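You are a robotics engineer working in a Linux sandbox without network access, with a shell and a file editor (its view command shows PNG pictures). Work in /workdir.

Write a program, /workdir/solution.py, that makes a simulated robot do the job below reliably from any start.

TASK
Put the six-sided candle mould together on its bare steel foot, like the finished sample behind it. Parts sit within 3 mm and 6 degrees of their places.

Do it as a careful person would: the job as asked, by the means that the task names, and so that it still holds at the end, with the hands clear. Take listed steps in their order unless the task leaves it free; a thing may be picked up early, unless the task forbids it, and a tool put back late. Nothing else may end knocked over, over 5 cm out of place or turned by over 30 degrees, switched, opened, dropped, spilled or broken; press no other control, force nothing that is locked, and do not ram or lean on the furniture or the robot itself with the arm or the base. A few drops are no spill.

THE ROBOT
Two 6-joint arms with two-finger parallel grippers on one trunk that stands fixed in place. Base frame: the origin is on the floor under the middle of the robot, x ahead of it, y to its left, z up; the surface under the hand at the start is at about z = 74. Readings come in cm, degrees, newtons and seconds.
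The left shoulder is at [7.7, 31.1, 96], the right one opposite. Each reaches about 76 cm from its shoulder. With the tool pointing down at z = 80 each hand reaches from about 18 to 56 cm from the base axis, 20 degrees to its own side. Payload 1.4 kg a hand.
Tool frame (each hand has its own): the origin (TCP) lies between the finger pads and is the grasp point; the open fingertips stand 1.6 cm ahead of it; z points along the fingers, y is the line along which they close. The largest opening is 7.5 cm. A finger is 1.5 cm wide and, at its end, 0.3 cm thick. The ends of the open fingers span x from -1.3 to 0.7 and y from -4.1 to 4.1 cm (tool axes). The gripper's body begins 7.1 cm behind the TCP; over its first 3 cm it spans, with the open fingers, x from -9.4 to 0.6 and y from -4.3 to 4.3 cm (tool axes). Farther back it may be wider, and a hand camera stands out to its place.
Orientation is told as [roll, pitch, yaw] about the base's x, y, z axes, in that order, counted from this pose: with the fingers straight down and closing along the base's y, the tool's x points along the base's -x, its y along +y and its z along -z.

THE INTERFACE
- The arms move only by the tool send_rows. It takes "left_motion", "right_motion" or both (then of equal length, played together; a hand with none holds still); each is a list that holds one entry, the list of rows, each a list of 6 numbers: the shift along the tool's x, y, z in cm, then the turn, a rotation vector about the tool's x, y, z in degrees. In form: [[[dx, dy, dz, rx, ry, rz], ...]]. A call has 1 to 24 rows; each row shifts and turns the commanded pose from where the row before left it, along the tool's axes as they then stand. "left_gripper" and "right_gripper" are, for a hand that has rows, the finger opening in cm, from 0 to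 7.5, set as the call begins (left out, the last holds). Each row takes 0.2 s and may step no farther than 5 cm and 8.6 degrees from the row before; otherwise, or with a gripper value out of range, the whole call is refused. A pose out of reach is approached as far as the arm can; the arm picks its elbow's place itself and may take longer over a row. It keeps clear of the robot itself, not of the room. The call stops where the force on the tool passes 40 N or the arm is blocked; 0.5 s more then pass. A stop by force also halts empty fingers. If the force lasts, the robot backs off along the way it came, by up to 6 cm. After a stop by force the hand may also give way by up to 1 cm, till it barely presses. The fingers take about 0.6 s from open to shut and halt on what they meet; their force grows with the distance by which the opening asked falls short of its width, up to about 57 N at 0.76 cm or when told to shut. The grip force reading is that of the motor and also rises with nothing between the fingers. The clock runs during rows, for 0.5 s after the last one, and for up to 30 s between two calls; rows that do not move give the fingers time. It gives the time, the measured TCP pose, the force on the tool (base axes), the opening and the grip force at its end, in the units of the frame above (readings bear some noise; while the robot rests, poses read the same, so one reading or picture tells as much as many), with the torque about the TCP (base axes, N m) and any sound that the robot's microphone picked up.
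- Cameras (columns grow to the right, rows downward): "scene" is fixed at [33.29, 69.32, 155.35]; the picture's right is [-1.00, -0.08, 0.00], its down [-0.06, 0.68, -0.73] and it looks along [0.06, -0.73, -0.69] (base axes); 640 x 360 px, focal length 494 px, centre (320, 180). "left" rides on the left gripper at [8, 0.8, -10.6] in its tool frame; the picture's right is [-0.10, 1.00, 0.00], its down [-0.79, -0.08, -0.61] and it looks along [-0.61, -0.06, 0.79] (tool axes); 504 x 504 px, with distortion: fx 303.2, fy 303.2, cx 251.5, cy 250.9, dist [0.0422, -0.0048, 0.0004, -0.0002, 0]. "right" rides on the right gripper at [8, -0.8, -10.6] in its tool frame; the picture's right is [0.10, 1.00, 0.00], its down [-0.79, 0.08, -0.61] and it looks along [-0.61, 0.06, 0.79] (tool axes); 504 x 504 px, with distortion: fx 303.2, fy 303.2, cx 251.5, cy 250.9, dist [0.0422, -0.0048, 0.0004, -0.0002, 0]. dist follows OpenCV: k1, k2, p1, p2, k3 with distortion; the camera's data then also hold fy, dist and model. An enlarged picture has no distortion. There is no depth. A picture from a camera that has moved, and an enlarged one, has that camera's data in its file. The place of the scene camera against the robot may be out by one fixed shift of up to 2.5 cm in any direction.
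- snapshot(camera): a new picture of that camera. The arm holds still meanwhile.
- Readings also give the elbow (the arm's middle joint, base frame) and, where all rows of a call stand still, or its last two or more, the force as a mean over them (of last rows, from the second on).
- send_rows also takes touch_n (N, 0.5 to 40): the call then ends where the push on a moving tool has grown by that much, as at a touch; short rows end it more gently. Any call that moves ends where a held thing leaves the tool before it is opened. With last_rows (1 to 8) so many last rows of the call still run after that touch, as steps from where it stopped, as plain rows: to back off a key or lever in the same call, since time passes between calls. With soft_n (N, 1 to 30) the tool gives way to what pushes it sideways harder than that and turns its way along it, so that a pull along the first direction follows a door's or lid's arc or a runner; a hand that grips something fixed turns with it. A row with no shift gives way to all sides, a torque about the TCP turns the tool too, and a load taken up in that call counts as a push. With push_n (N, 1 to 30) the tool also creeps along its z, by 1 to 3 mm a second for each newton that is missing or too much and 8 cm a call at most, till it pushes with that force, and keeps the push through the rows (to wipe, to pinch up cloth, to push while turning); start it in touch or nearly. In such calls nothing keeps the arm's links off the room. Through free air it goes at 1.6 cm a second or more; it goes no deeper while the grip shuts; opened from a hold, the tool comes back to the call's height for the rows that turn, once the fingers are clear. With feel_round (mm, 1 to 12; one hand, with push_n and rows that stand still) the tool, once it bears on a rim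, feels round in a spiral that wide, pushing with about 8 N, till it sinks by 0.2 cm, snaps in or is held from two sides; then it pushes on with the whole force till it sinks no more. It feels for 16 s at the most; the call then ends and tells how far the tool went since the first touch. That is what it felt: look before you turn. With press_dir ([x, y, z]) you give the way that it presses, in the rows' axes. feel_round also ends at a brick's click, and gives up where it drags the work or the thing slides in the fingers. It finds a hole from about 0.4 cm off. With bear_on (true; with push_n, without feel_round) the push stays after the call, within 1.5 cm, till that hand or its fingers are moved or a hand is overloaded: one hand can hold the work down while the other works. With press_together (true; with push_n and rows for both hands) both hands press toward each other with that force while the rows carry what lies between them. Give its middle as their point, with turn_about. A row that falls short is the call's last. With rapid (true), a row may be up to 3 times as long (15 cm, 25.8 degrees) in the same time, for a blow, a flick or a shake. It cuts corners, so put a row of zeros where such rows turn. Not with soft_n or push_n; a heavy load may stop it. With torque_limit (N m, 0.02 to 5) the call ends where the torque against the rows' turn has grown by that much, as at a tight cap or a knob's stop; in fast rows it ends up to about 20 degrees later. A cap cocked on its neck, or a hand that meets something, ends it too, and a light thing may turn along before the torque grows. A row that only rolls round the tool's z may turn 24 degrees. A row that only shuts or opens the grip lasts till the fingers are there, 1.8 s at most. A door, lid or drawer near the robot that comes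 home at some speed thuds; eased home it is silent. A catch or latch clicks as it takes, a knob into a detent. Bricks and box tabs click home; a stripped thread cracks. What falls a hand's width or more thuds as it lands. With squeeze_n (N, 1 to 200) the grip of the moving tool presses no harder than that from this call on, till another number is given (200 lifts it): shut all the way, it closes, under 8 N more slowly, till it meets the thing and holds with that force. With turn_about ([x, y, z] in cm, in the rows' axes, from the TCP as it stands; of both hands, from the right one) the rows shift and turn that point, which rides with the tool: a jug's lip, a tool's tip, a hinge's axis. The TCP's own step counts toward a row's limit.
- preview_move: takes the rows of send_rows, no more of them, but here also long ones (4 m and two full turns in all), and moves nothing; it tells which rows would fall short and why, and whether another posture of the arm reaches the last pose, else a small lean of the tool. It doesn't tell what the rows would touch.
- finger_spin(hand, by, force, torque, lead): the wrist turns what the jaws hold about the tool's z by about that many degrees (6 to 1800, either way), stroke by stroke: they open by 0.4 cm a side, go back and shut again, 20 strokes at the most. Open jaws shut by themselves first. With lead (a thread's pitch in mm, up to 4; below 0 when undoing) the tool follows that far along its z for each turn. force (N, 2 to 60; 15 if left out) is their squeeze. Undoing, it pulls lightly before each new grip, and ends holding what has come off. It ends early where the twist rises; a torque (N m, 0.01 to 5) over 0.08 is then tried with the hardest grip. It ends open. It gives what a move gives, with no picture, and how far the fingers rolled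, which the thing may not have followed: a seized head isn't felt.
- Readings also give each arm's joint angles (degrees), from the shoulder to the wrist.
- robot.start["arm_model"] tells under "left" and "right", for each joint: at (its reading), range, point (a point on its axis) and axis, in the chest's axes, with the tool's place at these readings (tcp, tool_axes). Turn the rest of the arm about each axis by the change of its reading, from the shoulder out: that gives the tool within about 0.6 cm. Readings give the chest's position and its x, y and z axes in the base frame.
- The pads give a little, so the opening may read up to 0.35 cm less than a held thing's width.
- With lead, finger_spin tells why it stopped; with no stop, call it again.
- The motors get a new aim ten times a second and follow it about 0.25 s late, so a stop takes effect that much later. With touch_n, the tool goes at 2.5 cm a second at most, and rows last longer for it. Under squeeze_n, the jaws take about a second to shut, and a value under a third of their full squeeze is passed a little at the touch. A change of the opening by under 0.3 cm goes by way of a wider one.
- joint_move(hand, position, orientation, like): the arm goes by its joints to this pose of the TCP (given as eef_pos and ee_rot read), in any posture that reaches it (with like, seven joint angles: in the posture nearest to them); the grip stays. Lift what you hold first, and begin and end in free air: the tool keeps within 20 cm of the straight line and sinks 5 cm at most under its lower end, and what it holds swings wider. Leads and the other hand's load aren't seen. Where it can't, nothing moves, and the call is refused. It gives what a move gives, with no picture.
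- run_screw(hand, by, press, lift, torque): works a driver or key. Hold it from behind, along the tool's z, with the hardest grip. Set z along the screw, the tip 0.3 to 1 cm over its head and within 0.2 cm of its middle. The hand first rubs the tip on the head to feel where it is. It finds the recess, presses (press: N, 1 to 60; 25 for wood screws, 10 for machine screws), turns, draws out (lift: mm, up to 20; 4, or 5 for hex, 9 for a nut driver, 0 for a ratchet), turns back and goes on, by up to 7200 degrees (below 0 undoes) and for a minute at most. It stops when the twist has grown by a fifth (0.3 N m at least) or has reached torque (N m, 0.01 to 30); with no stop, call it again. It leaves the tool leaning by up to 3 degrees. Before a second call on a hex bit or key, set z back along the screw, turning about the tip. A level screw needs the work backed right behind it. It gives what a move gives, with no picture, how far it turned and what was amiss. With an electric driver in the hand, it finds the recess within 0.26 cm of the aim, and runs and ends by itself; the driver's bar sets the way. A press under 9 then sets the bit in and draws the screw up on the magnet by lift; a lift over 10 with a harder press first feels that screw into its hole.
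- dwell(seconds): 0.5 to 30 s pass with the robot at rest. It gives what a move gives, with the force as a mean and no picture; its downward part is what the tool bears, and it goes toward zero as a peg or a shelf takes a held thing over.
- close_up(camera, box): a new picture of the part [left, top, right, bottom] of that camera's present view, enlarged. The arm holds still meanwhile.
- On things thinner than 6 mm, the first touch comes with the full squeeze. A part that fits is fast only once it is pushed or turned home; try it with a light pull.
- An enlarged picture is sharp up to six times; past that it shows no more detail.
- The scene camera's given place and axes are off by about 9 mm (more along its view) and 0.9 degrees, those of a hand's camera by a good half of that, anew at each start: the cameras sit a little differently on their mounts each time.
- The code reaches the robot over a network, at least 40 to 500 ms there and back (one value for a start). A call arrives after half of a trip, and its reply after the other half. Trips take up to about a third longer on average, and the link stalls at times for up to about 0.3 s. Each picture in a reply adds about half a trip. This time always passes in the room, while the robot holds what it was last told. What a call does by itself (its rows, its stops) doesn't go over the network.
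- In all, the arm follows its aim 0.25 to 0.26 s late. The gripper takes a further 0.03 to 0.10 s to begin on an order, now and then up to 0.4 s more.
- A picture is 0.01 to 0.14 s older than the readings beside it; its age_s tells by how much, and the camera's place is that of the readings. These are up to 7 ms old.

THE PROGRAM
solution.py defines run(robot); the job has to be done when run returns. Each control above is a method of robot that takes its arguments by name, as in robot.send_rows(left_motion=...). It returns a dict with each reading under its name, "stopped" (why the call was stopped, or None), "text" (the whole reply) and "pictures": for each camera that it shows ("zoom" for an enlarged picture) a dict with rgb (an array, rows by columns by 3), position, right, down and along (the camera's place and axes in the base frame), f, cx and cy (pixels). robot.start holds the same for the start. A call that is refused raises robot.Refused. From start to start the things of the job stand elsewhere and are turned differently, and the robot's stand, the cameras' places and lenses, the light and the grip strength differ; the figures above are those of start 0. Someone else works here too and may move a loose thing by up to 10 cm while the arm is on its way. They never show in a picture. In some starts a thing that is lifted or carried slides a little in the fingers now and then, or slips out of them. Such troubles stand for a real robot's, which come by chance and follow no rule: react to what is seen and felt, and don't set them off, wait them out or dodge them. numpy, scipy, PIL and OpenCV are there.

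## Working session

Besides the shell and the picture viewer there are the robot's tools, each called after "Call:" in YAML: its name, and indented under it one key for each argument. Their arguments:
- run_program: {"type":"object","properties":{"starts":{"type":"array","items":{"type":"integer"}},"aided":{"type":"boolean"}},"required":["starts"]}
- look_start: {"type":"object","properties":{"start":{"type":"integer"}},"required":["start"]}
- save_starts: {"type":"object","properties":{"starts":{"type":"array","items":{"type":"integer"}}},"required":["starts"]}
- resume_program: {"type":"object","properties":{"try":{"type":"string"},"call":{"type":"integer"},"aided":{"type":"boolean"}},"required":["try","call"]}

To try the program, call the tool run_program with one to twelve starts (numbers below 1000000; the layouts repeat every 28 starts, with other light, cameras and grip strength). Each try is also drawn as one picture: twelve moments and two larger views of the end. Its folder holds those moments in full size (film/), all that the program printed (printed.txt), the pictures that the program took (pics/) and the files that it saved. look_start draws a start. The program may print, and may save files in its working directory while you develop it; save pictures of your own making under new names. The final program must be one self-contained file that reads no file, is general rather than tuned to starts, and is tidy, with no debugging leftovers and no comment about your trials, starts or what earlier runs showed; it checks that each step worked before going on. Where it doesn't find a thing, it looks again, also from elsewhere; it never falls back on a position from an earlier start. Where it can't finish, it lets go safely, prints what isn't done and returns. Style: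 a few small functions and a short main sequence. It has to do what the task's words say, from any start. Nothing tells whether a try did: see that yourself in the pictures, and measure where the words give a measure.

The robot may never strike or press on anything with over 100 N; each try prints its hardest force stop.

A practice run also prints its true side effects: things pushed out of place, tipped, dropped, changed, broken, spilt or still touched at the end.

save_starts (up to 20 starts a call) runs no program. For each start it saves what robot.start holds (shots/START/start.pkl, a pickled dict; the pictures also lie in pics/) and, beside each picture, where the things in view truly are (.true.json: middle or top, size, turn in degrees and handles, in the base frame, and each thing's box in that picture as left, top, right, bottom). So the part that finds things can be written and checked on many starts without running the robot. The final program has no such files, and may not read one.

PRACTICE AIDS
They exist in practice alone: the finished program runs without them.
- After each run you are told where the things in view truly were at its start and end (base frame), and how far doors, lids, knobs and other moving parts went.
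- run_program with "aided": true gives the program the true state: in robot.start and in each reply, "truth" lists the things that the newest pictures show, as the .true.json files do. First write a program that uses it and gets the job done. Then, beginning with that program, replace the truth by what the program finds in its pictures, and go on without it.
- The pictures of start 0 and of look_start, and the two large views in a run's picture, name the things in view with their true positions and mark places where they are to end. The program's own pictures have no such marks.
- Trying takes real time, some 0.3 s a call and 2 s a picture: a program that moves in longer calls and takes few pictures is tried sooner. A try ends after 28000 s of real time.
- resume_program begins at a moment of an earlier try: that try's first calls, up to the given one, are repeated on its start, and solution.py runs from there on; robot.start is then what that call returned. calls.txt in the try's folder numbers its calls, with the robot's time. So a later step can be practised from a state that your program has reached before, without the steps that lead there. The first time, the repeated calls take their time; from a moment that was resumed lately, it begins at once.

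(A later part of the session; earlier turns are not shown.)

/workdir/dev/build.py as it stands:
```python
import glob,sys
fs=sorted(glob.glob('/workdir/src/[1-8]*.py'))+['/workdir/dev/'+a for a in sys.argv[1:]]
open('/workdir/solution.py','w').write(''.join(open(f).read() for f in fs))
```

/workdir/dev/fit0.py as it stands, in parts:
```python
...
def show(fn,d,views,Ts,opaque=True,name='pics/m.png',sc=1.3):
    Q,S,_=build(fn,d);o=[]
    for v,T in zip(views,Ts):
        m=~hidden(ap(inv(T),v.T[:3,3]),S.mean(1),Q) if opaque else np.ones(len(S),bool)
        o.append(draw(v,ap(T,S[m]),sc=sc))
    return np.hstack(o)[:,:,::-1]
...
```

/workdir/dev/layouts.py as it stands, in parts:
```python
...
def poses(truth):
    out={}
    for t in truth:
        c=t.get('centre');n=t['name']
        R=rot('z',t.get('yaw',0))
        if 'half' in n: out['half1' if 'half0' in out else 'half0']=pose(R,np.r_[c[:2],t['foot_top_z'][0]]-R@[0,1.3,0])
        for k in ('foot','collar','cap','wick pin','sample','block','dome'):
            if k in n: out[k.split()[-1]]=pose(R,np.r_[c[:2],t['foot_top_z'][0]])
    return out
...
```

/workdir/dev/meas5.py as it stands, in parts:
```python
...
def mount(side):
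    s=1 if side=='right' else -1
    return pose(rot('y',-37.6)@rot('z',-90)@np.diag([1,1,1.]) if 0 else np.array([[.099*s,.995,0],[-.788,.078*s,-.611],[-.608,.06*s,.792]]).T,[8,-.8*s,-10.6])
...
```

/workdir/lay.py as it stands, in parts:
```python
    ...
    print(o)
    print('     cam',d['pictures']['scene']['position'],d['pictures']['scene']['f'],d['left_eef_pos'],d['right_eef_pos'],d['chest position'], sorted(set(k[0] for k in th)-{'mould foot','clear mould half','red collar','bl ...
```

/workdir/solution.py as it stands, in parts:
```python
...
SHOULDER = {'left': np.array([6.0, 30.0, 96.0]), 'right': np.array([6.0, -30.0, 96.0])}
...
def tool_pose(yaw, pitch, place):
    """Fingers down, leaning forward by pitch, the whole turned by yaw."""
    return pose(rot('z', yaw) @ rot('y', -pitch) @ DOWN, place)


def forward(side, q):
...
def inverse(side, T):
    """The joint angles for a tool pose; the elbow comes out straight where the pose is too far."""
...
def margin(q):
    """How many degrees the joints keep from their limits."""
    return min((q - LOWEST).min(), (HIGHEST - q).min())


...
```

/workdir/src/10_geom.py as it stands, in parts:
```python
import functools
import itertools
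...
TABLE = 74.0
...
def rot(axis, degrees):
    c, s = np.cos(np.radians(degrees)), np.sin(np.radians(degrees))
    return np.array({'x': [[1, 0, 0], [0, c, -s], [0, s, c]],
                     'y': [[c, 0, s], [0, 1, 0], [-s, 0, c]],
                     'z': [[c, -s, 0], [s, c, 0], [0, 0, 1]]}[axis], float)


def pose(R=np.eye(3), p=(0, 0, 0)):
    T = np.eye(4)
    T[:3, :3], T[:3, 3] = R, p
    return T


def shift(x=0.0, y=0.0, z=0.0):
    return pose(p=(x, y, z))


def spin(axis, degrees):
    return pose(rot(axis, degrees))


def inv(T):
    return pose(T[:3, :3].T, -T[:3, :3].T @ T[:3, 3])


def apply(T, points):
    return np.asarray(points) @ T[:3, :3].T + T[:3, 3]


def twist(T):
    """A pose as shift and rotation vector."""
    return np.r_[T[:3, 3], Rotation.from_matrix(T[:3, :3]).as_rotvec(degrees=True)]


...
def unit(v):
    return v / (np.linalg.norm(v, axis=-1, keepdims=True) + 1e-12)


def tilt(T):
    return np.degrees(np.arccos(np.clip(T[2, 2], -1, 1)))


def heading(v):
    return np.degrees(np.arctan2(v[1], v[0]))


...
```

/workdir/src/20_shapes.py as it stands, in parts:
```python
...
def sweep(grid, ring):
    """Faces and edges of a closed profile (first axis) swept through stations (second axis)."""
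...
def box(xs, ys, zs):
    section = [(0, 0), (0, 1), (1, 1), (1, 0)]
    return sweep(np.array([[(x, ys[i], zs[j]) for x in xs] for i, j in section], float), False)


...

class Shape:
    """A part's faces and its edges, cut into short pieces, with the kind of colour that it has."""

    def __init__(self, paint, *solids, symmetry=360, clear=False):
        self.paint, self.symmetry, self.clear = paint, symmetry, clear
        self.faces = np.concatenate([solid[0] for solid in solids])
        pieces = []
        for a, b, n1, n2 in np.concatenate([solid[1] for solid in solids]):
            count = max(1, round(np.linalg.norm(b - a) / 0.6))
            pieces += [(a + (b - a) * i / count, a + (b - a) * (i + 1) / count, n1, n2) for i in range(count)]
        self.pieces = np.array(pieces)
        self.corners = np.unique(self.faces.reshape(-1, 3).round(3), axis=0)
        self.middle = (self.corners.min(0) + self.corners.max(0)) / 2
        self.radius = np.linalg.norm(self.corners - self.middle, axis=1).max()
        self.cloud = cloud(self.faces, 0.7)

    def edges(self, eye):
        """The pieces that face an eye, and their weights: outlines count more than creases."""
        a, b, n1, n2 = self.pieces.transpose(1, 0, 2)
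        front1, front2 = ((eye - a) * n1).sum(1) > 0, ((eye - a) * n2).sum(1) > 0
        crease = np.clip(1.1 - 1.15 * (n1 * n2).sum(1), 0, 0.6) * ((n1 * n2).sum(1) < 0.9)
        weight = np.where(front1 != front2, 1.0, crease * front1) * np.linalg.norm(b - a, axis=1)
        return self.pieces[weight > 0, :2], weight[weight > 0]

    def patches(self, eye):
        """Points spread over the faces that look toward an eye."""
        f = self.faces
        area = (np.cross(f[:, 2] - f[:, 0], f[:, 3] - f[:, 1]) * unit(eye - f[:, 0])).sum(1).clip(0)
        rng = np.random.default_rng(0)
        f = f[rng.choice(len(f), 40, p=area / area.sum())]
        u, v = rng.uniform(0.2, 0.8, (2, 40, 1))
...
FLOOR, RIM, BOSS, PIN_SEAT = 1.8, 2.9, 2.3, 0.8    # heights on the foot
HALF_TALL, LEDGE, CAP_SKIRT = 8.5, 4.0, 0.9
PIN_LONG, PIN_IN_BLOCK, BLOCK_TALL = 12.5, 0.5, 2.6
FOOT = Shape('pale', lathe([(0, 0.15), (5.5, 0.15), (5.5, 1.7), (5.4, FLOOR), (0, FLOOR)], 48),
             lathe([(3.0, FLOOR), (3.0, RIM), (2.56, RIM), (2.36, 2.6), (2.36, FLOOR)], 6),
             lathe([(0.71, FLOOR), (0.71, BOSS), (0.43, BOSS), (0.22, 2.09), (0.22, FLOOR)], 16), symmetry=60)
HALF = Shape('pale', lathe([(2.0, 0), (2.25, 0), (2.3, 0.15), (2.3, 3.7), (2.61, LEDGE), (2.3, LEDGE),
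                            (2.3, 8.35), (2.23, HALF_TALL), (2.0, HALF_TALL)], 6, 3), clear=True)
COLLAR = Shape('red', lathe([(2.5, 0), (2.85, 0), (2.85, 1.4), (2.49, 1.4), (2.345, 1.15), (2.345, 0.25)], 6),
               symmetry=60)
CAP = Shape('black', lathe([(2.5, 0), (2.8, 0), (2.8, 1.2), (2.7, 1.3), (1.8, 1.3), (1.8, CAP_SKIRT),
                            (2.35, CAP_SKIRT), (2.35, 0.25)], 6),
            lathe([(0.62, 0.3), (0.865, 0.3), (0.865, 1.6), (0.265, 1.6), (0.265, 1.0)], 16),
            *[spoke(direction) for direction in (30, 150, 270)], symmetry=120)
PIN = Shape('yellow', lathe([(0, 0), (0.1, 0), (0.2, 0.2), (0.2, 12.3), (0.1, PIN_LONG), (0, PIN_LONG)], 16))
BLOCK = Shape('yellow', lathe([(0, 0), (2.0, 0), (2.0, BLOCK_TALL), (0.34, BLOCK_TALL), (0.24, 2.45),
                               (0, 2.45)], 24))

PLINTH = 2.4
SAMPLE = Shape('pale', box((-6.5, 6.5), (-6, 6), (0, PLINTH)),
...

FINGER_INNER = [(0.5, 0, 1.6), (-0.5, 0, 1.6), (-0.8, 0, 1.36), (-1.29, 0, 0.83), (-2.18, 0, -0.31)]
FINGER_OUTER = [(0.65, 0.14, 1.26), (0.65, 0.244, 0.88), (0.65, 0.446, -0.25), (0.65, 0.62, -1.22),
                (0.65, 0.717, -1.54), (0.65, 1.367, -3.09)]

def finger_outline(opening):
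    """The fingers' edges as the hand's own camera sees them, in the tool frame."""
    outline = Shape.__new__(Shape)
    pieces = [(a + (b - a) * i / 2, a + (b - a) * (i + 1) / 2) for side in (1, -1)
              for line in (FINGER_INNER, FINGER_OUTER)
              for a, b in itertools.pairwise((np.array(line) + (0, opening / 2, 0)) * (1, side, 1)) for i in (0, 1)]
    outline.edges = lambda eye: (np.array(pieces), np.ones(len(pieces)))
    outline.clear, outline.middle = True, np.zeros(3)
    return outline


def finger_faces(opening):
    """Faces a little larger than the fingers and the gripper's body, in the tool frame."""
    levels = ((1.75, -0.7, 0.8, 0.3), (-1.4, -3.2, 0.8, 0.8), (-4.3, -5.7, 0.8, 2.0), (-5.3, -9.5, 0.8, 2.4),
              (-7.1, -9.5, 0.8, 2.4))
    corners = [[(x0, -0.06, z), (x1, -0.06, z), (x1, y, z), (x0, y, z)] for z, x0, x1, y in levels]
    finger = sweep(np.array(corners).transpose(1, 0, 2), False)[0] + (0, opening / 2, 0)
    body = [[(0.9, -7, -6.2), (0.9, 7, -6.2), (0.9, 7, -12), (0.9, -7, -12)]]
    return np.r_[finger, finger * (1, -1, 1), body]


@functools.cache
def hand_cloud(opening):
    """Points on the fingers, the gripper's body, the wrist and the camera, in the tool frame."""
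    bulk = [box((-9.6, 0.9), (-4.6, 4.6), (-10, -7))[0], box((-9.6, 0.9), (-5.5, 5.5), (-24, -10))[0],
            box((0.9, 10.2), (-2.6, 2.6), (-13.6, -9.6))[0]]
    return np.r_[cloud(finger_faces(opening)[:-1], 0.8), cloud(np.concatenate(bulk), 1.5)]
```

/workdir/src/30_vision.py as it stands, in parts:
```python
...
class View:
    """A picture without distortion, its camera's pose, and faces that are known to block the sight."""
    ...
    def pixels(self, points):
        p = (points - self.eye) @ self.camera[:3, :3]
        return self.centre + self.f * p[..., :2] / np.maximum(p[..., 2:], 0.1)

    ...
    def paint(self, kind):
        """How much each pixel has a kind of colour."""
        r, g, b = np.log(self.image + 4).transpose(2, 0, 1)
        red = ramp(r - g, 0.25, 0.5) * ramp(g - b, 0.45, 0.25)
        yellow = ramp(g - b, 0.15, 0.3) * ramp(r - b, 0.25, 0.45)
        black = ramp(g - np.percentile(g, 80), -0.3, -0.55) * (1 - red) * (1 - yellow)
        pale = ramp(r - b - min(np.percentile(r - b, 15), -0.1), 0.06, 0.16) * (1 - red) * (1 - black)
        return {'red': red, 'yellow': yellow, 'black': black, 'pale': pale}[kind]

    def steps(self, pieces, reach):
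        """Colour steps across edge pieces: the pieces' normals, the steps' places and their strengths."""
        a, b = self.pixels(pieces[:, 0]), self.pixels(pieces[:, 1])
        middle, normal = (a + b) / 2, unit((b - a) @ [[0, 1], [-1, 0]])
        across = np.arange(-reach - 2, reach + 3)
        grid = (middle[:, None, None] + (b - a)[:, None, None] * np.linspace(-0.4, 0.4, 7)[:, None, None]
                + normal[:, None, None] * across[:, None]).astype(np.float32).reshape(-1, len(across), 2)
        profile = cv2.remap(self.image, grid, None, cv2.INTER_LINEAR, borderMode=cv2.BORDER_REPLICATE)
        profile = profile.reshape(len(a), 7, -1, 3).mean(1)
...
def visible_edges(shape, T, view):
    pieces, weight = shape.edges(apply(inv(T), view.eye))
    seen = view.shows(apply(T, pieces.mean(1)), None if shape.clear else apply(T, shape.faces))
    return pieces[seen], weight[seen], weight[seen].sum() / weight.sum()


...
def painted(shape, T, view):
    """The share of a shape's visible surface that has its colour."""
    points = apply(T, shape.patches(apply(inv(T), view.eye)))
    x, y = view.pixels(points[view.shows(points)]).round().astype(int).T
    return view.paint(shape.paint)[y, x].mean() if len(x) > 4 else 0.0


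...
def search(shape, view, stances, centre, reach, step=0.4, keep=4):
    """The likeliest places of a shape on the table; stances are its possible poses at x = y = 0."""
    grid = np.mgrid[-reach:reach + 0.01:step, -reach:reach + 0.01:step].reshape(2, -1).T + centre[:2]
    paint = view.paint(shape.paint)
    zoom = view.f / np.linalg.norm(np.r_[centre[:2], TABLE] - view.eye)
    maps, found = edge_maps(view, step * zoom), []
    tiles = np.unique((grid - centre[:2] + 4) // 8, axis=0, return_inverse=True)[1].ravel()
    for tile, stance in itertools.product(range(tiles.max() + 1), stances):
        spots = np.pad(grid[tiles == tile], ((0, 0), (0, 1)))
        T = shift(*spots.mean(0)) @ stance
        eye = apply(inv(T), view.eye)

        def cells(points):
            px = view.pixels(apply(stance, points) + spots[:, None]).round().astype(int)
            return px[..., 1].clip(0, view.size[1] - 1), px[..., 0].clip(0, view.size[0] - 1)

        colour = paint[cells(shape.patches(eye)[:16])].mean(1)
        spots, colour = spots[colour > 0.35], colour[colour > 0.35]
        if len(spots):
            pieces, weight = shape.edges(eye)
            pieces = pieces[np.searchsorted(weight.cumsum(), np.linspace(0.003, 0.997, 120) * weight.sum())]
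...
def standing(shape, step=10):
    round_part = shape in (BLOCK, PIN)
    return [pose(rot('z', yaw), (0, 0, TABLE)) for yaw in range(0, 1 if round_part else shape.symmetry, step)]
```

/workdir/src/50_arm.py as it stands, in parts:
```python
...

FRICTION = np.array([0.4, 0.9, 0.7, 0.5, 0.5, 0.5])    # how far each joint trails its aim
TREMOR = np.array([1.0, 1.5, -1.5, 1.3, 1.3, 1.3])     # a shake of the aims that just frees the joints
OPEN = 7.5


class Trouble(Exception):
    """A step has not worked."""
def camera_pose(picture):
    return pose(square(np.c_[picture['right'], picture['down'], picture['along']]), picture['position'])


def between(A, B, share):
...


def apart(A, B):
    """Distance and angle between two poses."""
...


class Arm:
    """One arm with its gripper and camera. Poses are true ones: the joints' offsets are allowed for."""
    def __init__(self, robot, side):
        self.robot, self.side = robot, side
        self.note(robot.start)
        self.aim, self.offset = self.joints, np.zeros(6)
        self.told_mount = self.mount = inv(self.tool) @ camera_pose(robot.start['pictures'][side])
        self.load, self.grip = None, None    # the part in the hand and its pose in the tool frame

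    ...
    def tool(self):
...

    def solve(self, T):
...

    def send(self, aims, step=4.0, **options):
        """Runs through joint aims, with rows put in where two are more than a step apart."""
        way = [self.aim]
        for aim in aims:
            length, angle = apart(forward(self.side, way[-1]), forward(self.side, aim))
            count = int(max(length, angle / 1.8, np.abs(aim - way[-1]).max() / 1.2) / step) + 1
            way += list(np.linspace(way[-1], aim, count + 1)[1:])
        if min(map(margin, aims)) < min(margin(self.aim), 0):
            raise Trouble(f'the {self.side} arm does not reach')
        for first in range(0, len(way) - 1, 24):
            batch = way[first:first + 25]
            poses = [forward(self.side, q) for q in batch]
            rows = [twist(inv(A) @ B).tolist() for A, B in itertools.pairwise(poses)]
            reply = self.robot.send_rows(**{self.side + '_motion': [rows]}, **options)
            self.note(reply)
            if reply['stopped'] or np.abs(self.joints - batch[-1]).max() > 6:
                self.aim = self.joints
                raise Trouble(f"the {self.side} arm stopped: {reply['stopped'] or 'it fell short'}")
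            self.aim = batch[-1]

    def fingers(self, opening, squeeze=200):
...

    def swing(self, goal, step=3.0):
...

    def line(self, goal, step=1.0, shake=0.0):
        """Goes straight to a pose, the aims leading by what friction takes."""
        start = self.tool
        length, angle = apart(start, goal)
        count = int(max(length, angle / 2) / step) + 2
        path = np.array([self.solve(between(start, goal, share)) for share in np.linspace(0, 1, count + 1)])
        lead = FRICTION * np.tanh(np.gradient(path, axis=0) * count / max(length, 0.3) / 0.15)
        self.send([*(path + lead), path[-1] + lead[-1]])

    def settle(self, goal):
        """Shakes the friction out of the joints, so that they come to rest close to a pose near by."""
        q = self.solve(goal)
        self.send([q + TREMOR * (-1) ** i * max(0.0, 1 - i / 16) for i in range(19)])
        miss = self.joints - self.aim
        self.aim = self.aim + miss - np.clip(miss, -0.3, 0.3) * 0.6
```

```bash
cd /workdir && python - <<'E'
s=open('src/20_shapes.py').read()
a=s.index('class Shape:');b=s.index('    def edges(')
s=s[:a]+'''class Shape:
    """A thing's faces and its edges, cut into short pieces, with the kind of colour that it has."""

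    def __init__(self, paint, *solids, symmetry=360, clear=False):
        self.paint, self.symmetry, self.clear = paint, symmetry, clear
        self.faces = np.concatenate([solid[0] for solid in solids])
        pieces = []
        for a, b, n1, n2 in np.concatenate([solid[1] for solid in solids]):
            count = max(1, round(np.linalg.norm(b - a) / 0.6))
            pieces += [(a + (b - a) * i / count, a + (b - a) * (i + 1) / count, n1, n2) for i in range(count)]
        self.pieces = np.array(pieces)
        self.corners = np.unique(self.pieces[:, :2].reshape(-1, 3).round(3), axis=0)
        self.middle = (self.corners.min(0) + self.corners.max(0)) / 2

    @functools.cached_property
    def cloud(self):
        return cloud(self.faces, 0.7)

    def at(self, T):
        """The shape at a pose, as a solid for another shape."""
        return apply(T, self.faces), self.pieces @ T[:3, :3].T + np.outer((1, 1, 0, 0), T[:3, 3])

'''+s[b:]
a=s.index('PLINTH = 2.4');b=s.index('FINGER_INNER =')
s=s[:a]+'''SEATS = {HALF: FLOOR, COLLAR: FLOOR + LEDGE, PIN: PIN_SEAT, CAP: FLOOR + HALF_TALL - CAP_SKIRT}
PLINTH = 2.4
SAMPLE = Shape('pale', box((-6.5, 6.5), (-6, 6), (0, PLINTH)), FOOT.at(shift(z=PLINTH)),
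               HALF.at(shift(z=PLINTH + FLOOR) @ spin('z', 180)),
               *[shape.at(shift(z=PLINTH + height)) for shape, height in SEATS.items()])

'''+s[b:]
a=s.index('def finger_outline');b=s.index('def finger_faces')
s=s[:a]+'''def finger_outline():
    """The open fingers' edges as the hand's own camera sees them, in the tool frame."""
    edges = [(a, b, (1, 0, 0), (-1, 0, 0)) for side in (1, -1) for line in (FINGER_INNER, FINGER_OUTER)
             for a, b in itertools.pairwise((np.array(line) + (0, OPEN / 2, 0)) * (1, side, 1))]
    return Shape('black', (np.zeros((0, 4, 3)), np.array(edges)), clear=True)


'''+s[b:]
s=s.replace('FINGER_INNER = [','OPEN = 7.5\nFINGER_PLATE = [(0.65, 0, -3.0), (0.65, 0, 1.6), (-0.5, 0, 1.6), (-1.29, 0, 0.83), (-2.18, 0, -0.31)]\nFINGER_INNER = [')
a=s.index('def finger_faces')
s=s[:a]+'''def finger_faces(opening):
    """Faces a little larger than the fingers, in the tool frame."""
    levels = ((1.7, -0.7, 0.75, 0.3), (-1.4, -3.2, 0.75, 0.8), (-4.3, -5.7, 0.75, 2.0), (-5.3, -9.5, 0.75, 2.4),
              (-7.1, -9.5, 0.75, 2.4))
    corners = [[(x0, -0.06, z), (x1, -0.06, z), (x1, y, z), (x0, y, z)] for z, x0, x1, y in levels]
    finger = sweep(np.array(corners).transpose(1, 0, 2), False)[0] + (0, opening / 2, 0)
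    return np.r_[finger, finger * (1, -1, 1)]


BODY = np.r_[box((-9.6, 0.9), (-4.6, 4.6), (-10, -6.6))[0], box((-9.6, 0.9), (-5.5, 5.5), (-24, -10))[0]]
CAMERA = box((0.9, 10.2), (-2.6, 2.6), (-13.6, -9.6))[0]


@functools.cache
def hand_cloud(opening):
    """Points on the fingers, the gripper's body, the wrist and the camera, in the tool frame."""
    return np.r_[cloud(finger_faces(opening), 0.8), cloud(np.r_[BODY, CAMERA], 1.5)]
'''
open('src/20_shapes.py','w').write(s)

s=open('src/30_vision.py').read()
s=s.replace('''        return {'red': red, 'yellow': yellow, 'black': black, 'pale': pale}[kind]
''','''        return {'red': red, 'yellow': yellow, 'black': black, 'pale': pale}[kind]

    def unexplained(self):
        """The pixels that no blocker covers."""
        free = np.ones(self.rgb.shape[:2], np.uint8)
        ahead = ((self.blockers - self.eye) @ self.camera[:3, 2]).min(1, initial=9) > 1
        for corners in self.pixels(self.blockers[ahead]).round().astype(np.int32):
            cv2.fillConvexPoly(free, corners, 0)
        return free
''')
s=s.replace("    paint = view.paint(shape.paint)\n    zoom","    paint = view.paint(shape.paint) * view.unexplained()\n    zoom")
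s=s.replace("        eye = apply(inv(T), view.eye)\n\n        def cells","        eye = apply(inv(T), view.eye)\n\n        def cells")
open('src/30_vision.py','w').write(s)

s=open('src/50_arm.py').read()
s=s.replace('OPEN = 7.5\n','').replace('[0.4, 0.9, 0.7, 0.5, 0.5, 0.5]','[0.35, 0.8, 0.65, 0.5, 0.4, 0.4]')
s=s.replace('''        self.told_mount = self.mount = inv(self.tool) @ camera_pose(robot.start['pictures'][side])
''','''        self.first = robot.start['pictures'][side]
        self.told_mount = self.mount = inv(self.tool) @ camera_pose(self.first)
''')
s=s.replace('def line(self, goal, step=1.0, shake=0.0)','def line(self, goal, step=1.0)')
s=s.replace('''    def settle(self, goal):''','''    def settle(self, goal, strength=0.9):''').replace('q + TREMOR * (-1)','q + strength * TREMOR * (-1)')
s+='''
    def picture(self, points=None):
        """A picture of the hand's camera; with points, enlarged to hold them."""
        if points is None:
            picture = self.robot.snapshot(camera=self.side)['pictures'][self.side]
        else:
            size = len(self.first['rgb'])
            px = View(self.first, self.tool @ self.mount).pixels(points).clip(0, size)
            half = np.clip(np.ptp(px, axis=0).max() / 2 + 14, size / 12, size / 2 - 1)
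            middle = np.clip((px.min(0) + px.max(0)) / 2, half, size - 1 - half)
            corners = [int(value) for value in (*(middle - half), *(middle + half))]
            picture = self.robot.close_up(camera=self.side, box=corners)['pictures']['zoom']
        self.joints = inverse(self.side, camera_pose(picture) @ inv(self.told_mount))
        return picture

    def find_mount(self):
        """Finds how the camera truly sits, from the open fingers in its pictures."""
        views = [View(picture, self.told_mount) for picture in (self.first, self.picture())]
        T, match = fit(finger_outline(), np.eye(4), views, 0.7, 0.5, tries=60)
        self.mount = inv(T) @ self.told_mount
        return match > 0.6

    def peer(self, eye, target):
        """The tool pose that has the camera at an eye point and a target in the picture, clear of the fingers."""
        sight = np.subtract(target, eye)
        T = tool_pose(heading(sight), np.degrees(np.arccos(-unit(sight)[2])) - 16, eye)
        return T @ shift(*-self.mount[:3, 3])
'''
open('src/50_arm.py','w').write(s)
E
cat > src/60_bench.py <<'E'


# ---------------------------------------------------------------- what is on the table, and finding it

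class Thing:
    def __init__(self, name, shape):
        self.name, self.shape = name, shape
        self.T = None       # its pose, None while it is not known
        self.seat = None    # its pose on the foot, once it sits there

    @property
    def middle(self):
        return apply(self.T, self.shape.middle)

    @property
    def corners(self):
        return apply(self.T, self.shape.corners)


def raised(T, height):
    return shift(z=height) @ T


def alike(shape, T, like):
    """Of the poses in which a shape looks the same, the one nearest to another pose."""
    return min((T @ spin('z', yaw) for yaw in range(0, 360, shape.symmetry)), key=lambda U: apart(U, like)[1])


class Bench:
    """The arms and the things, as far as they are known."""

    def __init__(self, robot):
        self.arms = [Arm(robot, 'left'), Arm(robot, 'right')]
        self.foot, self.sample = Thing('foot', FOOT), Thing('sample', SAMPLE)
        self.block, self.pin = Thing('pin block', BLOCK), Thing('wick pin', PIN)
        self.collar, self.cap = Thing('collar', COLLAR), Thing('cap', CAP)
        self.halves = [Thing('first half', HALF), Thing('second half', HALF)]
        self.parts = [*self.halves, self.collar, self.pin, self.cap]
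        self.things = [self.foot, self.sample, self.collar, self.block, self.pin, self.cap, *self.halves]
        self.spots = []    # where parts have stood: table, for certain

    def other(self, arm):
        return self.arms[arm is self.arms[0]]

    def known(self, *left_out):
        for arm in self.arms:
            if arm.load:
                arm.load.T = arm.tool @ arm.grip
        return [thing for thing in self.things if thing.T is not None and thing not in left_out]

    def obstacles(self, *left_out):
        clouds = [apply(thing.T, thing.shape.cloud) for thing in self.known(*left_out)]
        return cKDTree(np.concatenate([np.zeros((1, 3)), *clouds]))

    def blockers(self, *left_out):
        hands = [apply(arm.tool, np.r_[finger_faces(arm.opening), BODY]) for arm in self.arms]
        return np.concatenate(hands + [apply(thing.T, thing.shape.faces) for thing in self.known(*left_out)])

    def view(self, arm, points=None, *wanted):
        picture = arm.picture(points)
        return View(picture, arm.tool @ arm.mount, self.blockers(*wanted))

    def route(self, arm, goal):
        """The lowest clear way to a pose: up, across and down. None if there is none."""
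        points = hand_cloud(round(arm.opening))
        if arm.load:
            points = np.r_[points, apply(arm.grip, arm.load.shape.cloud)]
        tree = self.obstacles(arm.load)
        floor = TABLE + (1.5 if self.pin.T is not None or self.spots else 16)

        def room(T):
            moved = apply(T, points)
            return min(tree.query(moved, distance_upper_bound=3)[0].min(), moved[:, 2].min() - floor + 2, 3)

        def above(T, level):
            inward = unit((SHOULDER[arm.side] - T[:3, 3]) * (1, 1, 0))
            options = [shift(*inward * back) @ raised(T, level - T[2, 3]) for back in (0, 2, 4, 7, 10, 14)]
            return next((U for U in options if margin(arm.solve(U)) > 2.5), None)

        start = arm.tool
        for lift in (0, 2, 4, 6, 8, 11, 14, 18, 22):
            level = max(start[2, 3], goal[2, 3]) + lift
            first, last = above(start, level), above(goal, level)
            if first is not None and last is not None:
                across = [forward(arm.side, q) for q in np.linspace(inverse(arm.side, first),
                                                                    inverse(arm.side, last), 30)]
                legs = [(between(low, high, share), min(room(low) - 0.3, 1.5)) for low, high in
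                        ((start, first), (goal, last)) for share in np.linspace(0.1, 1, 10)]
                if all(room(T) > 2 for T in across) and all(room(T) > least for T, least in legs):
                    return first, last
        return None

    def travel(self, arm, goal):
        way = self.route(arm, goal)
        if way is None:
            raise Trouble(f'the {arm.side} arm has no clear way')
        if apart(arm.tool, way[0])[0] > 0.3:
            arm.line(way[0])
        arm.swing(way[1], 2.0 if arm.load else 3.0)
        if apart(way[1], goal)[0] > 0.3:
            arm.line(goal)

    def park(self, arm):
        """Takes an arm aside, from where its camera watches the mould."""
        target = WORK_MIDDLE if self.foot.T is None else self.foot.T[:3, 3] + (0, 0, 7)
        goal = arm.peer((22, np.sign(SHOULDER[arm.side][1]) * 40, TABLE + 37), target)
        if apart(arm.tool, goal)[0] > 2:
            self.travel(arm, goal)

    def visit(self, arm, target, distance, swerve=0):
        """Brings an arm's camera to look at a point from high above the things. False if it cannot."""
        for slope, off in itertools.product((35, 45, 25, 55), (0, -20, 20)):
            sight = rot('z', heading(target - SHOULDER[arm.side]) + swerve + off) @ rot('y', -slope) @ (0, 0, -1)
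            goal = arm.peer(target - distance * sight, target)
            goal = raised(goal, max(0, TABLE + 21 - goal[2, 3]))
            if margin(arm.solve(goal)) > 6 and goal[0, 3] > 20 and self.route(arm, goal):
                self.park(self.other(arm))
                self.travel(arm, goal)
                return True
        return False

    def confirm(self, arm, thing, rough, stances, slack=0.5, lean=1.0):
        """A thing's pose and match, from an enlarged picture of where it seems to be."""
        shape = thing.shape
        view = self.view(arm, apply(rough, shape.corners), thing)
        ray = unit(apply(rough, shape.middle) - view.eye)
        guesses = [shift(*ray * depth) @ T for _, T in search(shape, view, stances, rough[:3, 3], 2.0, 0.25, 3)
                   for depth in ((0,) if slack < 1 else (-2.5, 0, 2.5))]
        T, match = max([fit(shape, T, [view], slack, lean, 5) for T in guesses] + [(rough, 0)], key=lambda r: r[1])
        resting = abs(apply(T, shape.corners)[:, 2].min() - TABLE) < 2.5 * slack
        return T, match * resting * (painted(shape, T, view) > 0.45) * (visible_edges(shape, T, view)[2] > 0.25)

    def seek(self, arm, thing, wide, centre, reach, stances, **leeway):
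        """Searches a wide view for a thing and checks the likely places. True if it was found."""
        wide.blockers, tree, tried = self.blockers(thing), self.obstacles(thing), []
        for score, T in search(thing.shape, wide, stances, centre, reach, 0.5, 8):
            middle = apply(T, thing.shape.middle)
            free = (tree.query(apply(T, thing.shape.cloud))[0] < 0.4).mean() < 0.03
            if score > 0.17 and free and len(tried) < 2 and all(np.linalg.norm(middle - p) > 2 for p in tried):
                tried.append(middle)
                T, match = self.confirm(arm, thing, T, stances, **leeway)
                if match > GOOD_MATCH:
                    thing.T = T
                    return True
        return False

    def calibrate(self):
        """Finds the foot, and from views of it the offsets of both arms' joints."""
        sightings = []
        for arm in self.arms:
            self.park(arm)
        for arm in self.arms:
            count = 0
            for distance, swerve, aside in ((46, 0, 0), (34, 30, 0), (34, -25, 0), (46, 0, 14), (46, 0, -14), (40, 50, 0)):
                known = self.foot.T is not None
                target = self.foot.T[:3, 3] if known else WORK_MIDDLE + (0, aside, 0)
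                if count < 3 and self.visit(arm, target, distance, swerve) and (count or arm.find_mount()):
                    if self.seek(arm, self.foot, self.view(arm), target, 8 if known else 24, standing(FOOT),
                                 slack=1.5, lean=3):
                        sightings.append((arm, arm.joints, inv(arm.tool) @ alike(FOOT, self.foot.T, FACING)))
                        self.foot.T = adjust(self.arms, sightings)
                        count += 1
            if not count:
                raise Trouble('the foot was not found')

    def survey(self):
        """Looks for all the things whose place is not known, from one viewpoint after another."""
        for (x, y), swerve in itertools.product(VIEWPOINTS, (0,)):
            if all(thing.T is not None for thing in self.things):
                return
            target = self.foot.T[:3, 3] + (x, y, 0)
            arm = self.arms[int(y <= 0)]
            if self.visit(arm, target, 44, swerve):
                wide = self.view(arm)
                for thing in self.things:
                    if thing.T is None:
                        self.find(arm, thing, wide)
        missing = [thing.name for thing in self.things if thing.T is None]
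        if missing:
            raise Trouble('not found: ' + ', '.join(missing))

    def find(self, arm, thing, wide):
        centre = self.foot.T[:3, 3]
        if thing is self.sample:
            stances = [shift(z=TABLE) @ spin('z', yaw) @ FACING for yaw in (-10, 0, 10)]
            self.seek(arm, thing, wide, centre + (20, 0, 0), 12, stances)
        elif thing is self.pin:
            self.find_pin(arm)
        elif self.seek(arm, thing, wide, centre, 36, standing(thing.shape, 15)):
            self.spots.append(thing.middle * (1, 1, 0))

    def find_pin(self, arm):
        """Checks whether the pin stands in its block."""
        if self.block.T is not None:
            T = raised(self.block.T, PIN_IN_BLOCK)
            view = self.view(arm, apply(T, PIN.corners), self.pin)
            if fit(PIN, T, [view], 0.25, 2.0, 0.1)[1] > GOOD_MATCH:
                self.pin.T = T


def adjust(arms, sightings):
    """Sets the joint offsets that make all sightings of the foot agree, and gives the foot's pose."""
    def foot(x):
        return pose(rot('z', x[14]) @ FACING[:3, :3], (x[12], x[13], TABLE))

    def misses(x):
        seen = [forward(arm.side, joints + x[:12].reshape(2, 6)[arms.index(arm)]) @ T for arm, joints, T in sightings]
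        return np.r_[np.concatenate([twist(inv(foot(x)) @ T) / (0.25, 0.25, 0.2, 0.4, 0.4, 0.3) for T in seen]),
                     x[:12] / np.tile((0.6, 0.7, 0.7, 2.0, 1.3, 2.2), 2)]

    x = least_squares(misses, np.r_[np.zeros(12), WORK_MIDDLE[:2], 0], loss='soft_l1', f_scale=2).x
    arms[0].offset, arms[1].offset = x[:6], x[6:12]
    return foot(x)


GOOD_MATCH = 0.5
WORK_MIDDLE = np.array([46.0, 0.0, TABLE])
FACING = spin('z', -90)    # the mould's frame when its front is toward the robot
VIEWPOINTS = [(0, -14), (-3, 12), (-10, -12), (-12, 10), (10, -5), (8, 18), (3, -26), (10, 5), (-5, 24)]
E
cat > src/70_plan.py <<'E'


# ---------------------------------------------------------------- choosing grasps

Grasp = collections.namedtuple('Grasp', 'pose opening width cost')    # pose: the tool in the part's frame
Move = collections.namedtuple('Move', 'cost arm part grasp target final')

ENTRY = {HALF: RIM - FLOOR, COLLAR: HALF_TALL - LEDGE, PIN: FLOOR + HALF_TALL - PIN_SEAT,
         CAP: PIN_SEAT + PIN_LONG - SEATS[CAP]}    # how far above its seat a part is free of the mould


def dip(pitch, depth, centred=None):
    """The tool pose in which the fingers reach down to a depth below the origin, evenly to both sides of it."""
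    outline = np.concatenate([np.linspace(a, b, 30) for a, b in itertools.pairwise(FINGER_PLATE)])
    x, _, z = apply(tool_pose(0, pitch, (0, 0, 0)), outline).T
    x = x[z <= z.min() + (centred or depth)]
    return tool_pose(0, pitch, (-(x.min() + x.max()) / 2, 0, -z.min() - depth))


@functools.cache
def grasps(shape):
    """Halves are taken by the top of a wall, collar and cap across their flats, the pin by its top."""
    def ring(frames, pitches, depths, opening, width):
        return [Grasp(frame @ dip(pitch, *depths), opening, width, ((pitch - 16) / 20) ** 2)
                for frame in frames for pitch in pitches]

    low, high = (1, 8, 15, 22, 29, 36), (8, 15, 22, 29, 36, 43, 50)
    if shape is HALF:
        walls = [spin('z', wall) @ shift(0, 2.15, HALF_TALL) @ spin('z', way) for wall in (-60, 0, 60) for way in (0, 180)]
        return ring(walls, high, (1.15,), 2.4, 0.3)
    if shape is PIN:
        return ring([spin('z', yaw) @ shift(z=PIN_LONG) for yaw in range(0, 360, 20)], high, (2.2, 0.7), 3.0, 0.4)
    top, width = (1.4, 5.7) if shape is COLLAR else (1.3, 5.6)
    return ring([spin('z', yaw) @ shift(z=top) for yaw in range(0, 360, 60)], low, (top - 0.3,), OPEN, width)


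def strain(arm, T, opening, tree, headroom):
    """How badly a tool pose, and the way up from it, suit an arm: infinite if out of reach or in collision."""
    joints = [arm.solve(raised(T, height)) for height in (0, headroom)]
    spare = min(map(margin, joints))
    if spare < 5:
        return np.inf
    room = tree.query(apply(T, hand_cloud(opening)), distance_upper_bound=3)[0].min()
    if room < 0.5:
        return np.inf
    return (max(0, 14 - spare) / 6) ** 2 + max(0, 2 - room) ** 2 + (joints[0][5] / 70) ** 2


def seats(shape, yaw=0):
    """The poses on the foot in which a part sits as on the sample."""
    step = 20 if shape is PIN else shape.symmetry
    return [shift(z=SEATS[shape]) @ spin('z', yaw + turned) for turned in range(0, 360, step)]


def costs(bench, part, poses, headroom, *left_out):
    """For each arm and grasp, the least strain with a part at one of some poses, and which pose that is."""
    tree, table = bench.obstacles(part, *left_out), {}
    for arm, (index, grasp) in itertools.product(bench.arms, enumerate(grasps(part.shape))):
        options = [strain(arm, T @ grasp.pose, grasp.opening, tree, headroom) for T in poses]
        if min(options) < np.inf:
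            table[arm, index] = min(options) + grasp.cost / 2, int(np.argmin(options))
    return table


def direct(bench, part, places):
    """The best move of a part to one of some places on the foot, or None."""
    here = costs(bench, part, [part.T], PIN_LIFT if part is bench.pin else 4)
    there = costs(bench, part, [bench.foot.T @ place for place in places], ENTRY[part.shape] + 2,
                  *[thing for thing in bench.parts if thing.seat is not None])
    moves = [Move(here[key][0] + there[key][0], key[0], part, grasps(part.shape)[key[1]], places[there[key][1]], True)
             for key in here if key in there]
    return min(moves, key=lambda move: move.cost, default=None)


def next_move(bench):
    """Halves, collar, pin, cap: the move for the first of them that is not yet in place."""
    loose = [half for half in bench.halves if half.seat is None]
    if not loose:
        part = next(part for part in bench.parts if part.seat is None)
        move = direct(bench, part, seats(part.shape))
    else:
        taken = [half.seat for half in bench.halves if half.seat is not None]
        free = [seats(HALF, yaw) for yaw in (0, 180) if all(apart(seat, seats(HALF, yaw)[0])[1] > 90 for seat in taken)]
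        pairs = [[direct(bench, half, places) for half, places in zip(order, free)] for order in itertools.permutations(loose)]
        pair = min(pairs, key=lambda pair: sum(move.cost if move else 20 for move in pair))
        move = next((move for move in pair if move), None)
    if move is None:
        raise Trouble('no grasp fits')
    return move


PIN_LIFT = 5
E
cat > src/80_work.py <<'E'


# ---------------------------------------------------------------- picking and placing

SQUEEZE = 40


def measure(bench, arm, part, slack):
    """Renews the pose of a part on the table from a close view. False if it is not there."""
    thing = bench.block if part is bench.pin else part
    view = bench.view(arm, thing.corners, thing)
    if part is bench.pin and slack < 0.5:
        T, match = fit(PIN, part.T, [bench.view(arm, part.corners, part)], 0.3, 1.5, 0.1)
        return match > GOOD_MATCH
    T, match = fit(thing.shape, thing.T, [view], slack, 0.7, 6 * slack, tries=24)
    if match < GOOD_MATCH:
        return False
    thing.T = T
    if part is bench.pin:
        part.T = pose(part.T[:3, :3], T[:3, 3] + (0, 0, PIN_IN_BLOCK))
    return True


def stand_off(bench, arm, part, T):
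    """A pose turned like T from which the camera sees the whole of a part."""
    sight = T[:3, :3] @ rot('y', -16) @ (0, 0, 1)
    for distance in (24, 27, 30, 34, 38):
        goal = pose(T[:3, :3], part.middle - distance * sight - T[:3, :3] @ arm.mount[:3, 3])
        if margin(arm.solve(goal)) > 3 and bench.route(arm, goal):
            return goal
    return raised(T, 6)


def pick(bench, arm, part, grasp):
    bench.park(bench.other(arm))
    if abs(arm.opening - grasp.opening) > 0.3:
        arm.fingers(grasp.opening)
    bench.travel(arm, stand_off(bench, arm, part, part.T @ grasp.pose))
    if not measure(bench, arm, part, 0.8):
        raise Moved(part)
    fingertips = apply(part.T @ grasp.pose, FINGER_PLATE)[:, 2].min()
    hover = part.corners[:, 2].max() - fingertips + 0.7
    bench.travel(arm, raised(part.T @ grasp.pose, hover + 2))
    arm.line(raised(part.T @ grasp.pose, hover))
    for _ in range(4):
        arm.settle(raised(part.T @ grasp.pose, hover))
        if not measure(bench, arm, part, 0.3):
            raise Moved(part)
        miss = twist(inv(raised(part.T @ grasp.pose, hover)) @ arm.tool)
        if np.abs(miss[:2]).max() < 0.13 and np.abs(miss[3:]).max() < 1:
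            break
    arm.line(part.T @ grasp.pose, 0.25)
    if not measure(bench, arm, part, 0.2):
        raise Moved(part)
    arm.fingers(0, SQUEEZE)
    if not grasp.width - 0.45 < arm.opening < grasp.width + 0.3:
        raise Trouble(f'the grip on the {part.name} failed')
    arm.load, arm.grip = part, inv(arm.tool) @ part.T
    arm.line(raised(arm.tool, PIN_LIFT if part is bench.pin else 3), 0.5)


def mould_shape(bench):
    fitted = [part for part in bench.parts if part.seat is not None and part is not bench.pin]
    return Shape('pale', FOOT.at(np.eye(4)), *[part.shape.at(part.seat) for part in fitted]), fitted


def watch(bench, arm, points, slack):
    """Views from both hands in one frame: that in which the working arm sees the mould."""
    shape, fitted = mould_shape(bench)
    points = np.r_[apply(bench.foot.T, shape.corners), points]
    own = bench.view(arm, points, bench.foot, *fitted)
    T, match = fit(shape, bench.foot.T, [own], slack, slack + 0.3, tries=20)
    if match < MOULD_MATCH:
        raise Trouble('the mould is not seen where it was')
    bench.foot.T = T
    for part in bench.parts:
        if part.seat is not None:
            part.T = T @ part.seat
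    second = bench.view(bench.other(arm), points, bench.foot, *fitted)
    U, match = fit(shape, T, [second], 0.8, 1.0, tries=20)
    return [own, second.moved(T @ inv(U))] if match > MOULD_MATCH else [own]


def observe(bench, arm, slack):
    """The pose of the held part on the foot."""
    part = arm.load
    views = watch(bench, arm, apply(arm.tool @ arm.grip, part.shape.corners), slack)
    for view in views:
        view.blockers = bench.blockers(part)
    T, match = fit(part.shape, arm.tool @ arm.grip, views, slack * 0.6, slack * 5, 0.1 if part is bench.pin else None, tries=24)
    if match < MOULD_MATCH:
        raise Trouble(f'the {part.name} is not seen in the hand')
    arm.grip = inv(arm.tool) @ T
    return inv(bench.foot.T) @ T


def carrying(bench, arm, place):
    """The tool pose that brings the held part to a pose on the foot."""
    return bench.foot.T @ place @ inv(arm.grip)


def align(bench, arm, place):
    """Brings the held part to a pose on the foot, by sight."""
    arm.line(carrying(bench, arm, place), 0.6)
    for attempt in range(6):
        arm.settle(carrying(bench, arm, place))
        miss = twist(inv(place) @ observe(bench, arm, 0.25))
        if np.linalg.norm(miss[:2]) < 0.08 + 0.02 * attempt and abs(miss[2]) < 0.3 and np.abs(miss[3:]).max() < 1.2:
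            return


def sink(bench, arm, seat, height, lowest):
    """Lowers the held part toward its seat, step by step. False if it catches."""
    while height > lowest + 0.01:
        height = lowest if height - lowest < 1.7 else height - 1.3
        target = raised(seat, height)
        arm.line(carrying(bench, arm, raised(target, -0.15 * (height == 0))), 0.15)
        for attempt in range(3):
            miss = twist(inv(target) @ observe(bench, arm, 0.25))
            if miss[2] < (0.35 if height else 0.13) and np.abs(miss[3:]).max() < 3.5:
                break
            if attempt == 2:
                return False
            arm.settle(carrying(bench, arm, raised(target, -0.25)), 0.8)
    return True


def gate(bench, arm, seat):
    """A pose near the mould at which the camera sees both it and the held part."""
    shape = arm.load.shape
    T = carrying(bench, arm, raised(seat, ENTRY[shape] + 2.3) @ shift(y=2.5 * (shape is HALF)))
    eye, ahead = apply(T, arm.mount[:3, 3]), unit(np.cross(T[:3, 1], (0, 0, 1)))
    pitch = np.degrees(np.arctan2(T[:3, 2] @ ahead, -T[2, 2]))
    back = (eye[2] - TABLE - FLOOR) * np.tan(np.radians(min(pitch + 8, 60))) - (bench.foot.T[:3, 3] - eye) @ ahead
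    return shift(*-ahead * max(back, 0) * (shape is not HALF)) @ T


def insert(bench, arm, seat):
    part, shape = arm.load, arm.load.shape
    bench.travel(arm, gate(bench, arm, seat))
    observe(bench, arm, 0.7)
    stations = {HALF: [raised(seat, ENTRY[HALF] + 0.5) @ shift(y=0.12)], COLLAR: [raised(seat, ENTRY[COLLAR] + 0.5)],
                PIN: [raised(seat, BOSS - PIN_SEAT + 0.5)], CAP: [raised(seat, ENTRY[CAP] + 0.3), raised(seat, CAP_SKIRT + 0.5)]}[shape]
    if shape is CAP:
        check(bench, arm, bench.pin)
        stations[0] = shift(*apply(bench.pin.seat, (0, 0, PIN_LONG))[:2]) @ stations[0]
    arm.line(carrying(bench, arm, shift(*stations[0][:2, 3]) @ raised(seat, ENTRY[shape] + 1.5) @ shift(y=0.8 * (shape is HALF))))
    for _ in range(4):
        for station, lowest in zip(stations, [station[2, 3] - seat[2, 3] for station in stations[1:]] + [0]):
            align(bench, arm, station)
            if not sink(bench, arm, seat, station[2, 3] - seat[2, 3], lowest):
                break
        else:
            return
    raise Trouble(f'the {part.name} does not go in')


def check(bench, arm, part):
    """Measures a part on the foot; True if it sits in its place."""
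    views = watch(bench, arm, part.corners, 0.4)
    for view in views:
        view.blockers = bench.blockers(part)
    T, match = fit(part.shape, part.T, views, 0.15, 1.5, 0.1 if part is bench.pin else None)
    miss = twist(inv(bench.foot.T @ seats(part.shape, heading(part.seat[:2, 0]))[0]) @ T)
    if part is bench.pin:
        part.seat = inv(bench.foot.T) @ T
    return match > MOULD_MATCH and np.linalg.norm(miss[:3]) < 0.25 and np.abs(miss[3:]).max() < 4


def install(bench, move):
    arm, part = move.arm, move.part
    pick(bench, arm, part, move.grasp)
    insert(bench, arm, move.target)
    arm.fingers(min(move.grasp.width + 1.5, OPEN))
    arm.load, part.seat, part.T = None, move.target, bench.foot.T @ move.target
    top = max(thing.corners[:, 2].max() for thing in bench.parts if thing.seat is not None)
    arm.line(raised(arm.tool, top + 2.5 - apply(arm.tool, FINGER_PLATE)[:, 2].min()), 0.5)
    if not check(bench, arm, part):
        raise Trouble(f'the {part.name} does not sit in its place')


class Moved(Trouble):
    def __init__(self, part):
        super().__init__(f'the {part.name} is no longer where it was')
        part.T = None


MOULD_MATCH = 0.35


def run(robot):
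    bench = Bench(robot)
    bench.calibrate()
    for _ in range(8):
        if all(part.seat is not None for part in bench.parts):
            break
        bench.survey()
        try:
            install(bench, next_move(bench))
        except Moved as trouble:
            print(trouble)
    for arm in bench.arms:
        bench.park(arm)
E
sed -i 's/^import functools/import collections\nimport functools/' src/10_geom.py
cat > dev/debug.py <<'E'

# ---- development only
import pickle, time, traceback
np.set_printoptions(precision=2,suppress=True,linewidth=200)
NAMES={FOOT:'foot',HALF:'half',COLLAR:'collar',CAP:'cap',PIN:'pin',BLOCK:'block',SAMPLE:'sample'}
DBG={'n':0,'log':open('trace.txt','w'),'fits':[],'t':0,'calls':0,'depth':0}
def log(*a):
    print(f"{DBG['calls']:4d} {DBG['t']:6.1f}"+' '*DBG['depth'],*a,file=DBG['log'],flush=True)
_fit=fit
def _draw(v,shape,T,text):
    img=v.rgb.copy()
    for a,b in v.pixels(apply(T,visible_edges(shape,T,v)[0])):
        cv2.line(img,tuple(((a+(b-a)*.3)*16).astype(int)),tuple(((a+(b-a)*.7)*16).astype(int)),(255,255,0),1,cv2.LINE_AA,4)
    cv2.putText(img,text,(3,14),0,.5,(0,255,0),1)
    return img
def fit(shape,guess,views,*a,**k):
    t=time.time();T,m=_fit(shape,guess,views,*a,**k)
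    DBG['n']+=1;n=DBG['n'];name=NAMES.get(shape,'mould' if shape.paint=='pale' else 'fingers')
    c=shift(*shape.middle)
    log(f'fit#{n} {name} m={m:.2f} d={twist(inv(guess@c)@T@c)} at={T[:3,3]} tilt={tilt(T):.1f} vis={[round(float(visible_edges(shape,T,v)[2]),2) for v in views]} {time.time()-t:.1f}s')
    cv2.imwrite(f'fit{n:03d}.jpg',np.hstack([_draw(v,shape,T,f'{n} {name} {m:.2f}') for v in views])[:,:,::-1],[1,80])
    DBG['fits'].append((n,name,guess,T,m,a,k,[(v.pic_id,v.camera,v.blockers.astype(np.float16) if 0 else None) for v in views]))
    return T,m
_vinit=View.__init__
def _vi(self,picture,*a):
    _vinit(self,picture,*a);self.pic_id=picture.get('id')
View.__init__=_vi
def _wrap(owner,name,show=None):
    get=(lambda:owner[name]) if isinstance(owner,dict) else (lambda:getattr(owner,name))
    f=get()
    def g(*a,**k):
        d=' '.join(x.name if isinstance(x,Thing) else x.side if isinstance(x,Arm) else '%s%s'%(x[:3,3],'') if isinstance(x,np.ndarray) and x.shape==(4,4) else '%.2f'%x if isinstance(x,(int,float)) else '' for x in a)
        log('>',name,d);DBG['depth']+=1
        try: r=f(*a,**k)
        except Exception as e:
            log('!',name,repr(e));raise
        finally: DBG['depth']-=1
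        if show: log('<',name,show(r,*a))
        return r
    owner.__setitem__(name,g) if isinstance(owner,dict) else setattr(owner,name,g)
G=globals()
for n,s in dict(pick=lambda r,b,a,p,g:f'opening {a.opening}',insert=None,align=None,sink=lambda r,*a:r,check=lambda r,*a:r,observe=lambda r,*a:twist(r@inv(pose(rot('z',round(heading(r[:2,0])/20)*20)))),
    next_move=lambda m,*a:f'{m.part.name} {m.arm.side} cost {m.cost:.1f} final {m.final} q={m.arm.solve(m.part.T@m.grasp.pose).round()} pitch {180-tilt(m.part.T@m.grasp.pose):.0f}',
    adjust=lambda r,arms,s:f'{r[:3,3]} {heading(r[:2,0]):.1f} {arms[0].offset} {arms[1].offset}',recover=None,put_down=None).items():
    if n in G:_wrap(G,n,s)
for n,s in dict(travel=None,visit=None,seek=lambda r,*a:r,confirm=lambda r,*a:'%.2f'%r[1],survey=None).items():_wrap(Bench,n,s)
for n in ('line','settle'):_wrap(Arm,n,lambda r,a,g,*x:f'miss {a.tool[:3,3]-g[:3,3]} {apart(a.tool,g)[1]:.1f}')
_wrap(Arm,'fingers',lambda r,a,*x:a.opening)
class Spy:
    def __init__(s,robot): s.r=robot;s.start=robot.start;s.Refused=robot.Refused
    def __getattr__(s,name):
        def call(**k):
            r=getattr(s.r,name)(**k);DBG['calls']+=1;DBG['t']=r.get('time',DBG['t'])
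            for p in r.get('pictures',{}).values(): p['id']=DBG['calls']
            if r.get('stopped'): log('STOPPED',r['stopped'])
            extra=[l for l in r['text'].split('\n') if any(w in l.lower() for w in('sound','heard','thud','click','reach','slip','left the'))]
            if extra: log('TEXT',extra)
            if r.get('truth') and name!='send_rows':
                now=[(t['name'].split()[-1],t['centre'],t.get('yaw'),t.get('tilt')) for t in r['truth'] if any(w in t['name'] for w in('half','collar','cap','pin','foot'))]
                new=[x for x in now if str(x) not in DBG.setdefault('seen',set())]
                DBG['seen']|={str(x) for x in new}
                if new: log('TRUTH',*new)
            return r
        return call
_run=run
def run(robot):
    t=time.time()
    try: _run(Spy(robot))
    except Exception:
        log(traceback.format_exc());print(traceback.format_exc()[-700:])
    print('calls',DBG['calls'],'fits',DBG['n'],'real %.0f cpu %.0f'%(time.time()-t,time.process_time()))
E
python dev/build.py debug.py && cd /tmp && time python -c "
import runpy
g=runpy.run_path('/workdir/solution.py'); print(len(g['SAMPLE'].pieces),len(g['SAMPLE'].faces),len(g['SAMPLE'].cloud),len(g['hand_cloud'](3)))"
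```

```text
4012 680 2828 1347
real	0m1.406s
user	0m0.820s
sys	0m0.188s
```

Call:
run_program:
  starts: [24]
  aided: true

```text
start 24: the program ran to its end; ended at 0 s after 0 calls; force stops 0; side effects: none; picture: runs/013_start24/film.png
truly, at the start (base frame, cm): brass wick pin middle [49.6, -16.4, 80.7], turned -73.0 degrees; clear mould half middle [38.1, 18.1, 78.2], turned 137.0 degrees; clear mould half middle [47.0, 12.5, 78.2], turned 92.0 degrees; red collar middle [27.1, 5.9, 74.7], turned -124.0 degrees; black centring cap middle [29.6, -12.1, 74.8], turned 157.0 degrees; mould foot middle [40.0, -1.0, 75.4], turned -90.0 degrees; pin block middle [49.8, -16.4, 75.3], turned -73.0 degrees; finished sample middle [57.5, 1.0, 81.9], turned -90.0 degrees; glass dome middle [42.0, -45.0, 83.1], turned -90.0 degrees
truly, at the end (base frame, cm): brass wick pin middle [49.6, -16.4, 80.7], turned -73.0 degrees; clear mould half middle [38.1, 18.1, 78.2], turned 137.0 degrees; clear mould half middle [47.0, 12.5, 78.2], turned 92.0 degrees; red collar middle [27.1, 5.9, 74.7], turned -124.0 degrees; black centring cap middle [29.6, -12.1, 74.8], turned 157.0 degrees; mould foot middle [40.0, -1.0, 75.4], turned -90.0 degrees; pin block middle [49.8, -16.4, 75.3], turned -73.0 degrees; finished sample middle [57.5, 1.0, 81.9], turned -90.0 degrees; glass dome middle [42.0, -45.0, 83.1], turned -90.0 degrees
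Traceback (most recent call last):
  File "solution.py", line 1150, in run
    try: _run(Spy(robot))
         ~~~~^^^^^^^^^^^^
  File "solution.py", line 1072, in run
    bench.calibrate()
    ~~~~~~~~~~~~~~~^^
  File "solution.py", line 719, in calibrate
    self.park(arm)
    ~~~~~~~~~^^^^^
  File "solution.py", line 676, in park
    self.travel(arm, goal)
    ~~~~~~~~~~~^^^^^^^^^^^
  File "solution.py", line 1116, in g
    try: r=f(*a,**k)
           ~^^^^^^^^
  File "solution.py", line 664, in travel
    raise Trouble(f'the {arm.side} arm has no clear way')
<run_path>.Trouble: the left arm has no clear way

calls 0 fits 0 real 0 cpu 1
```

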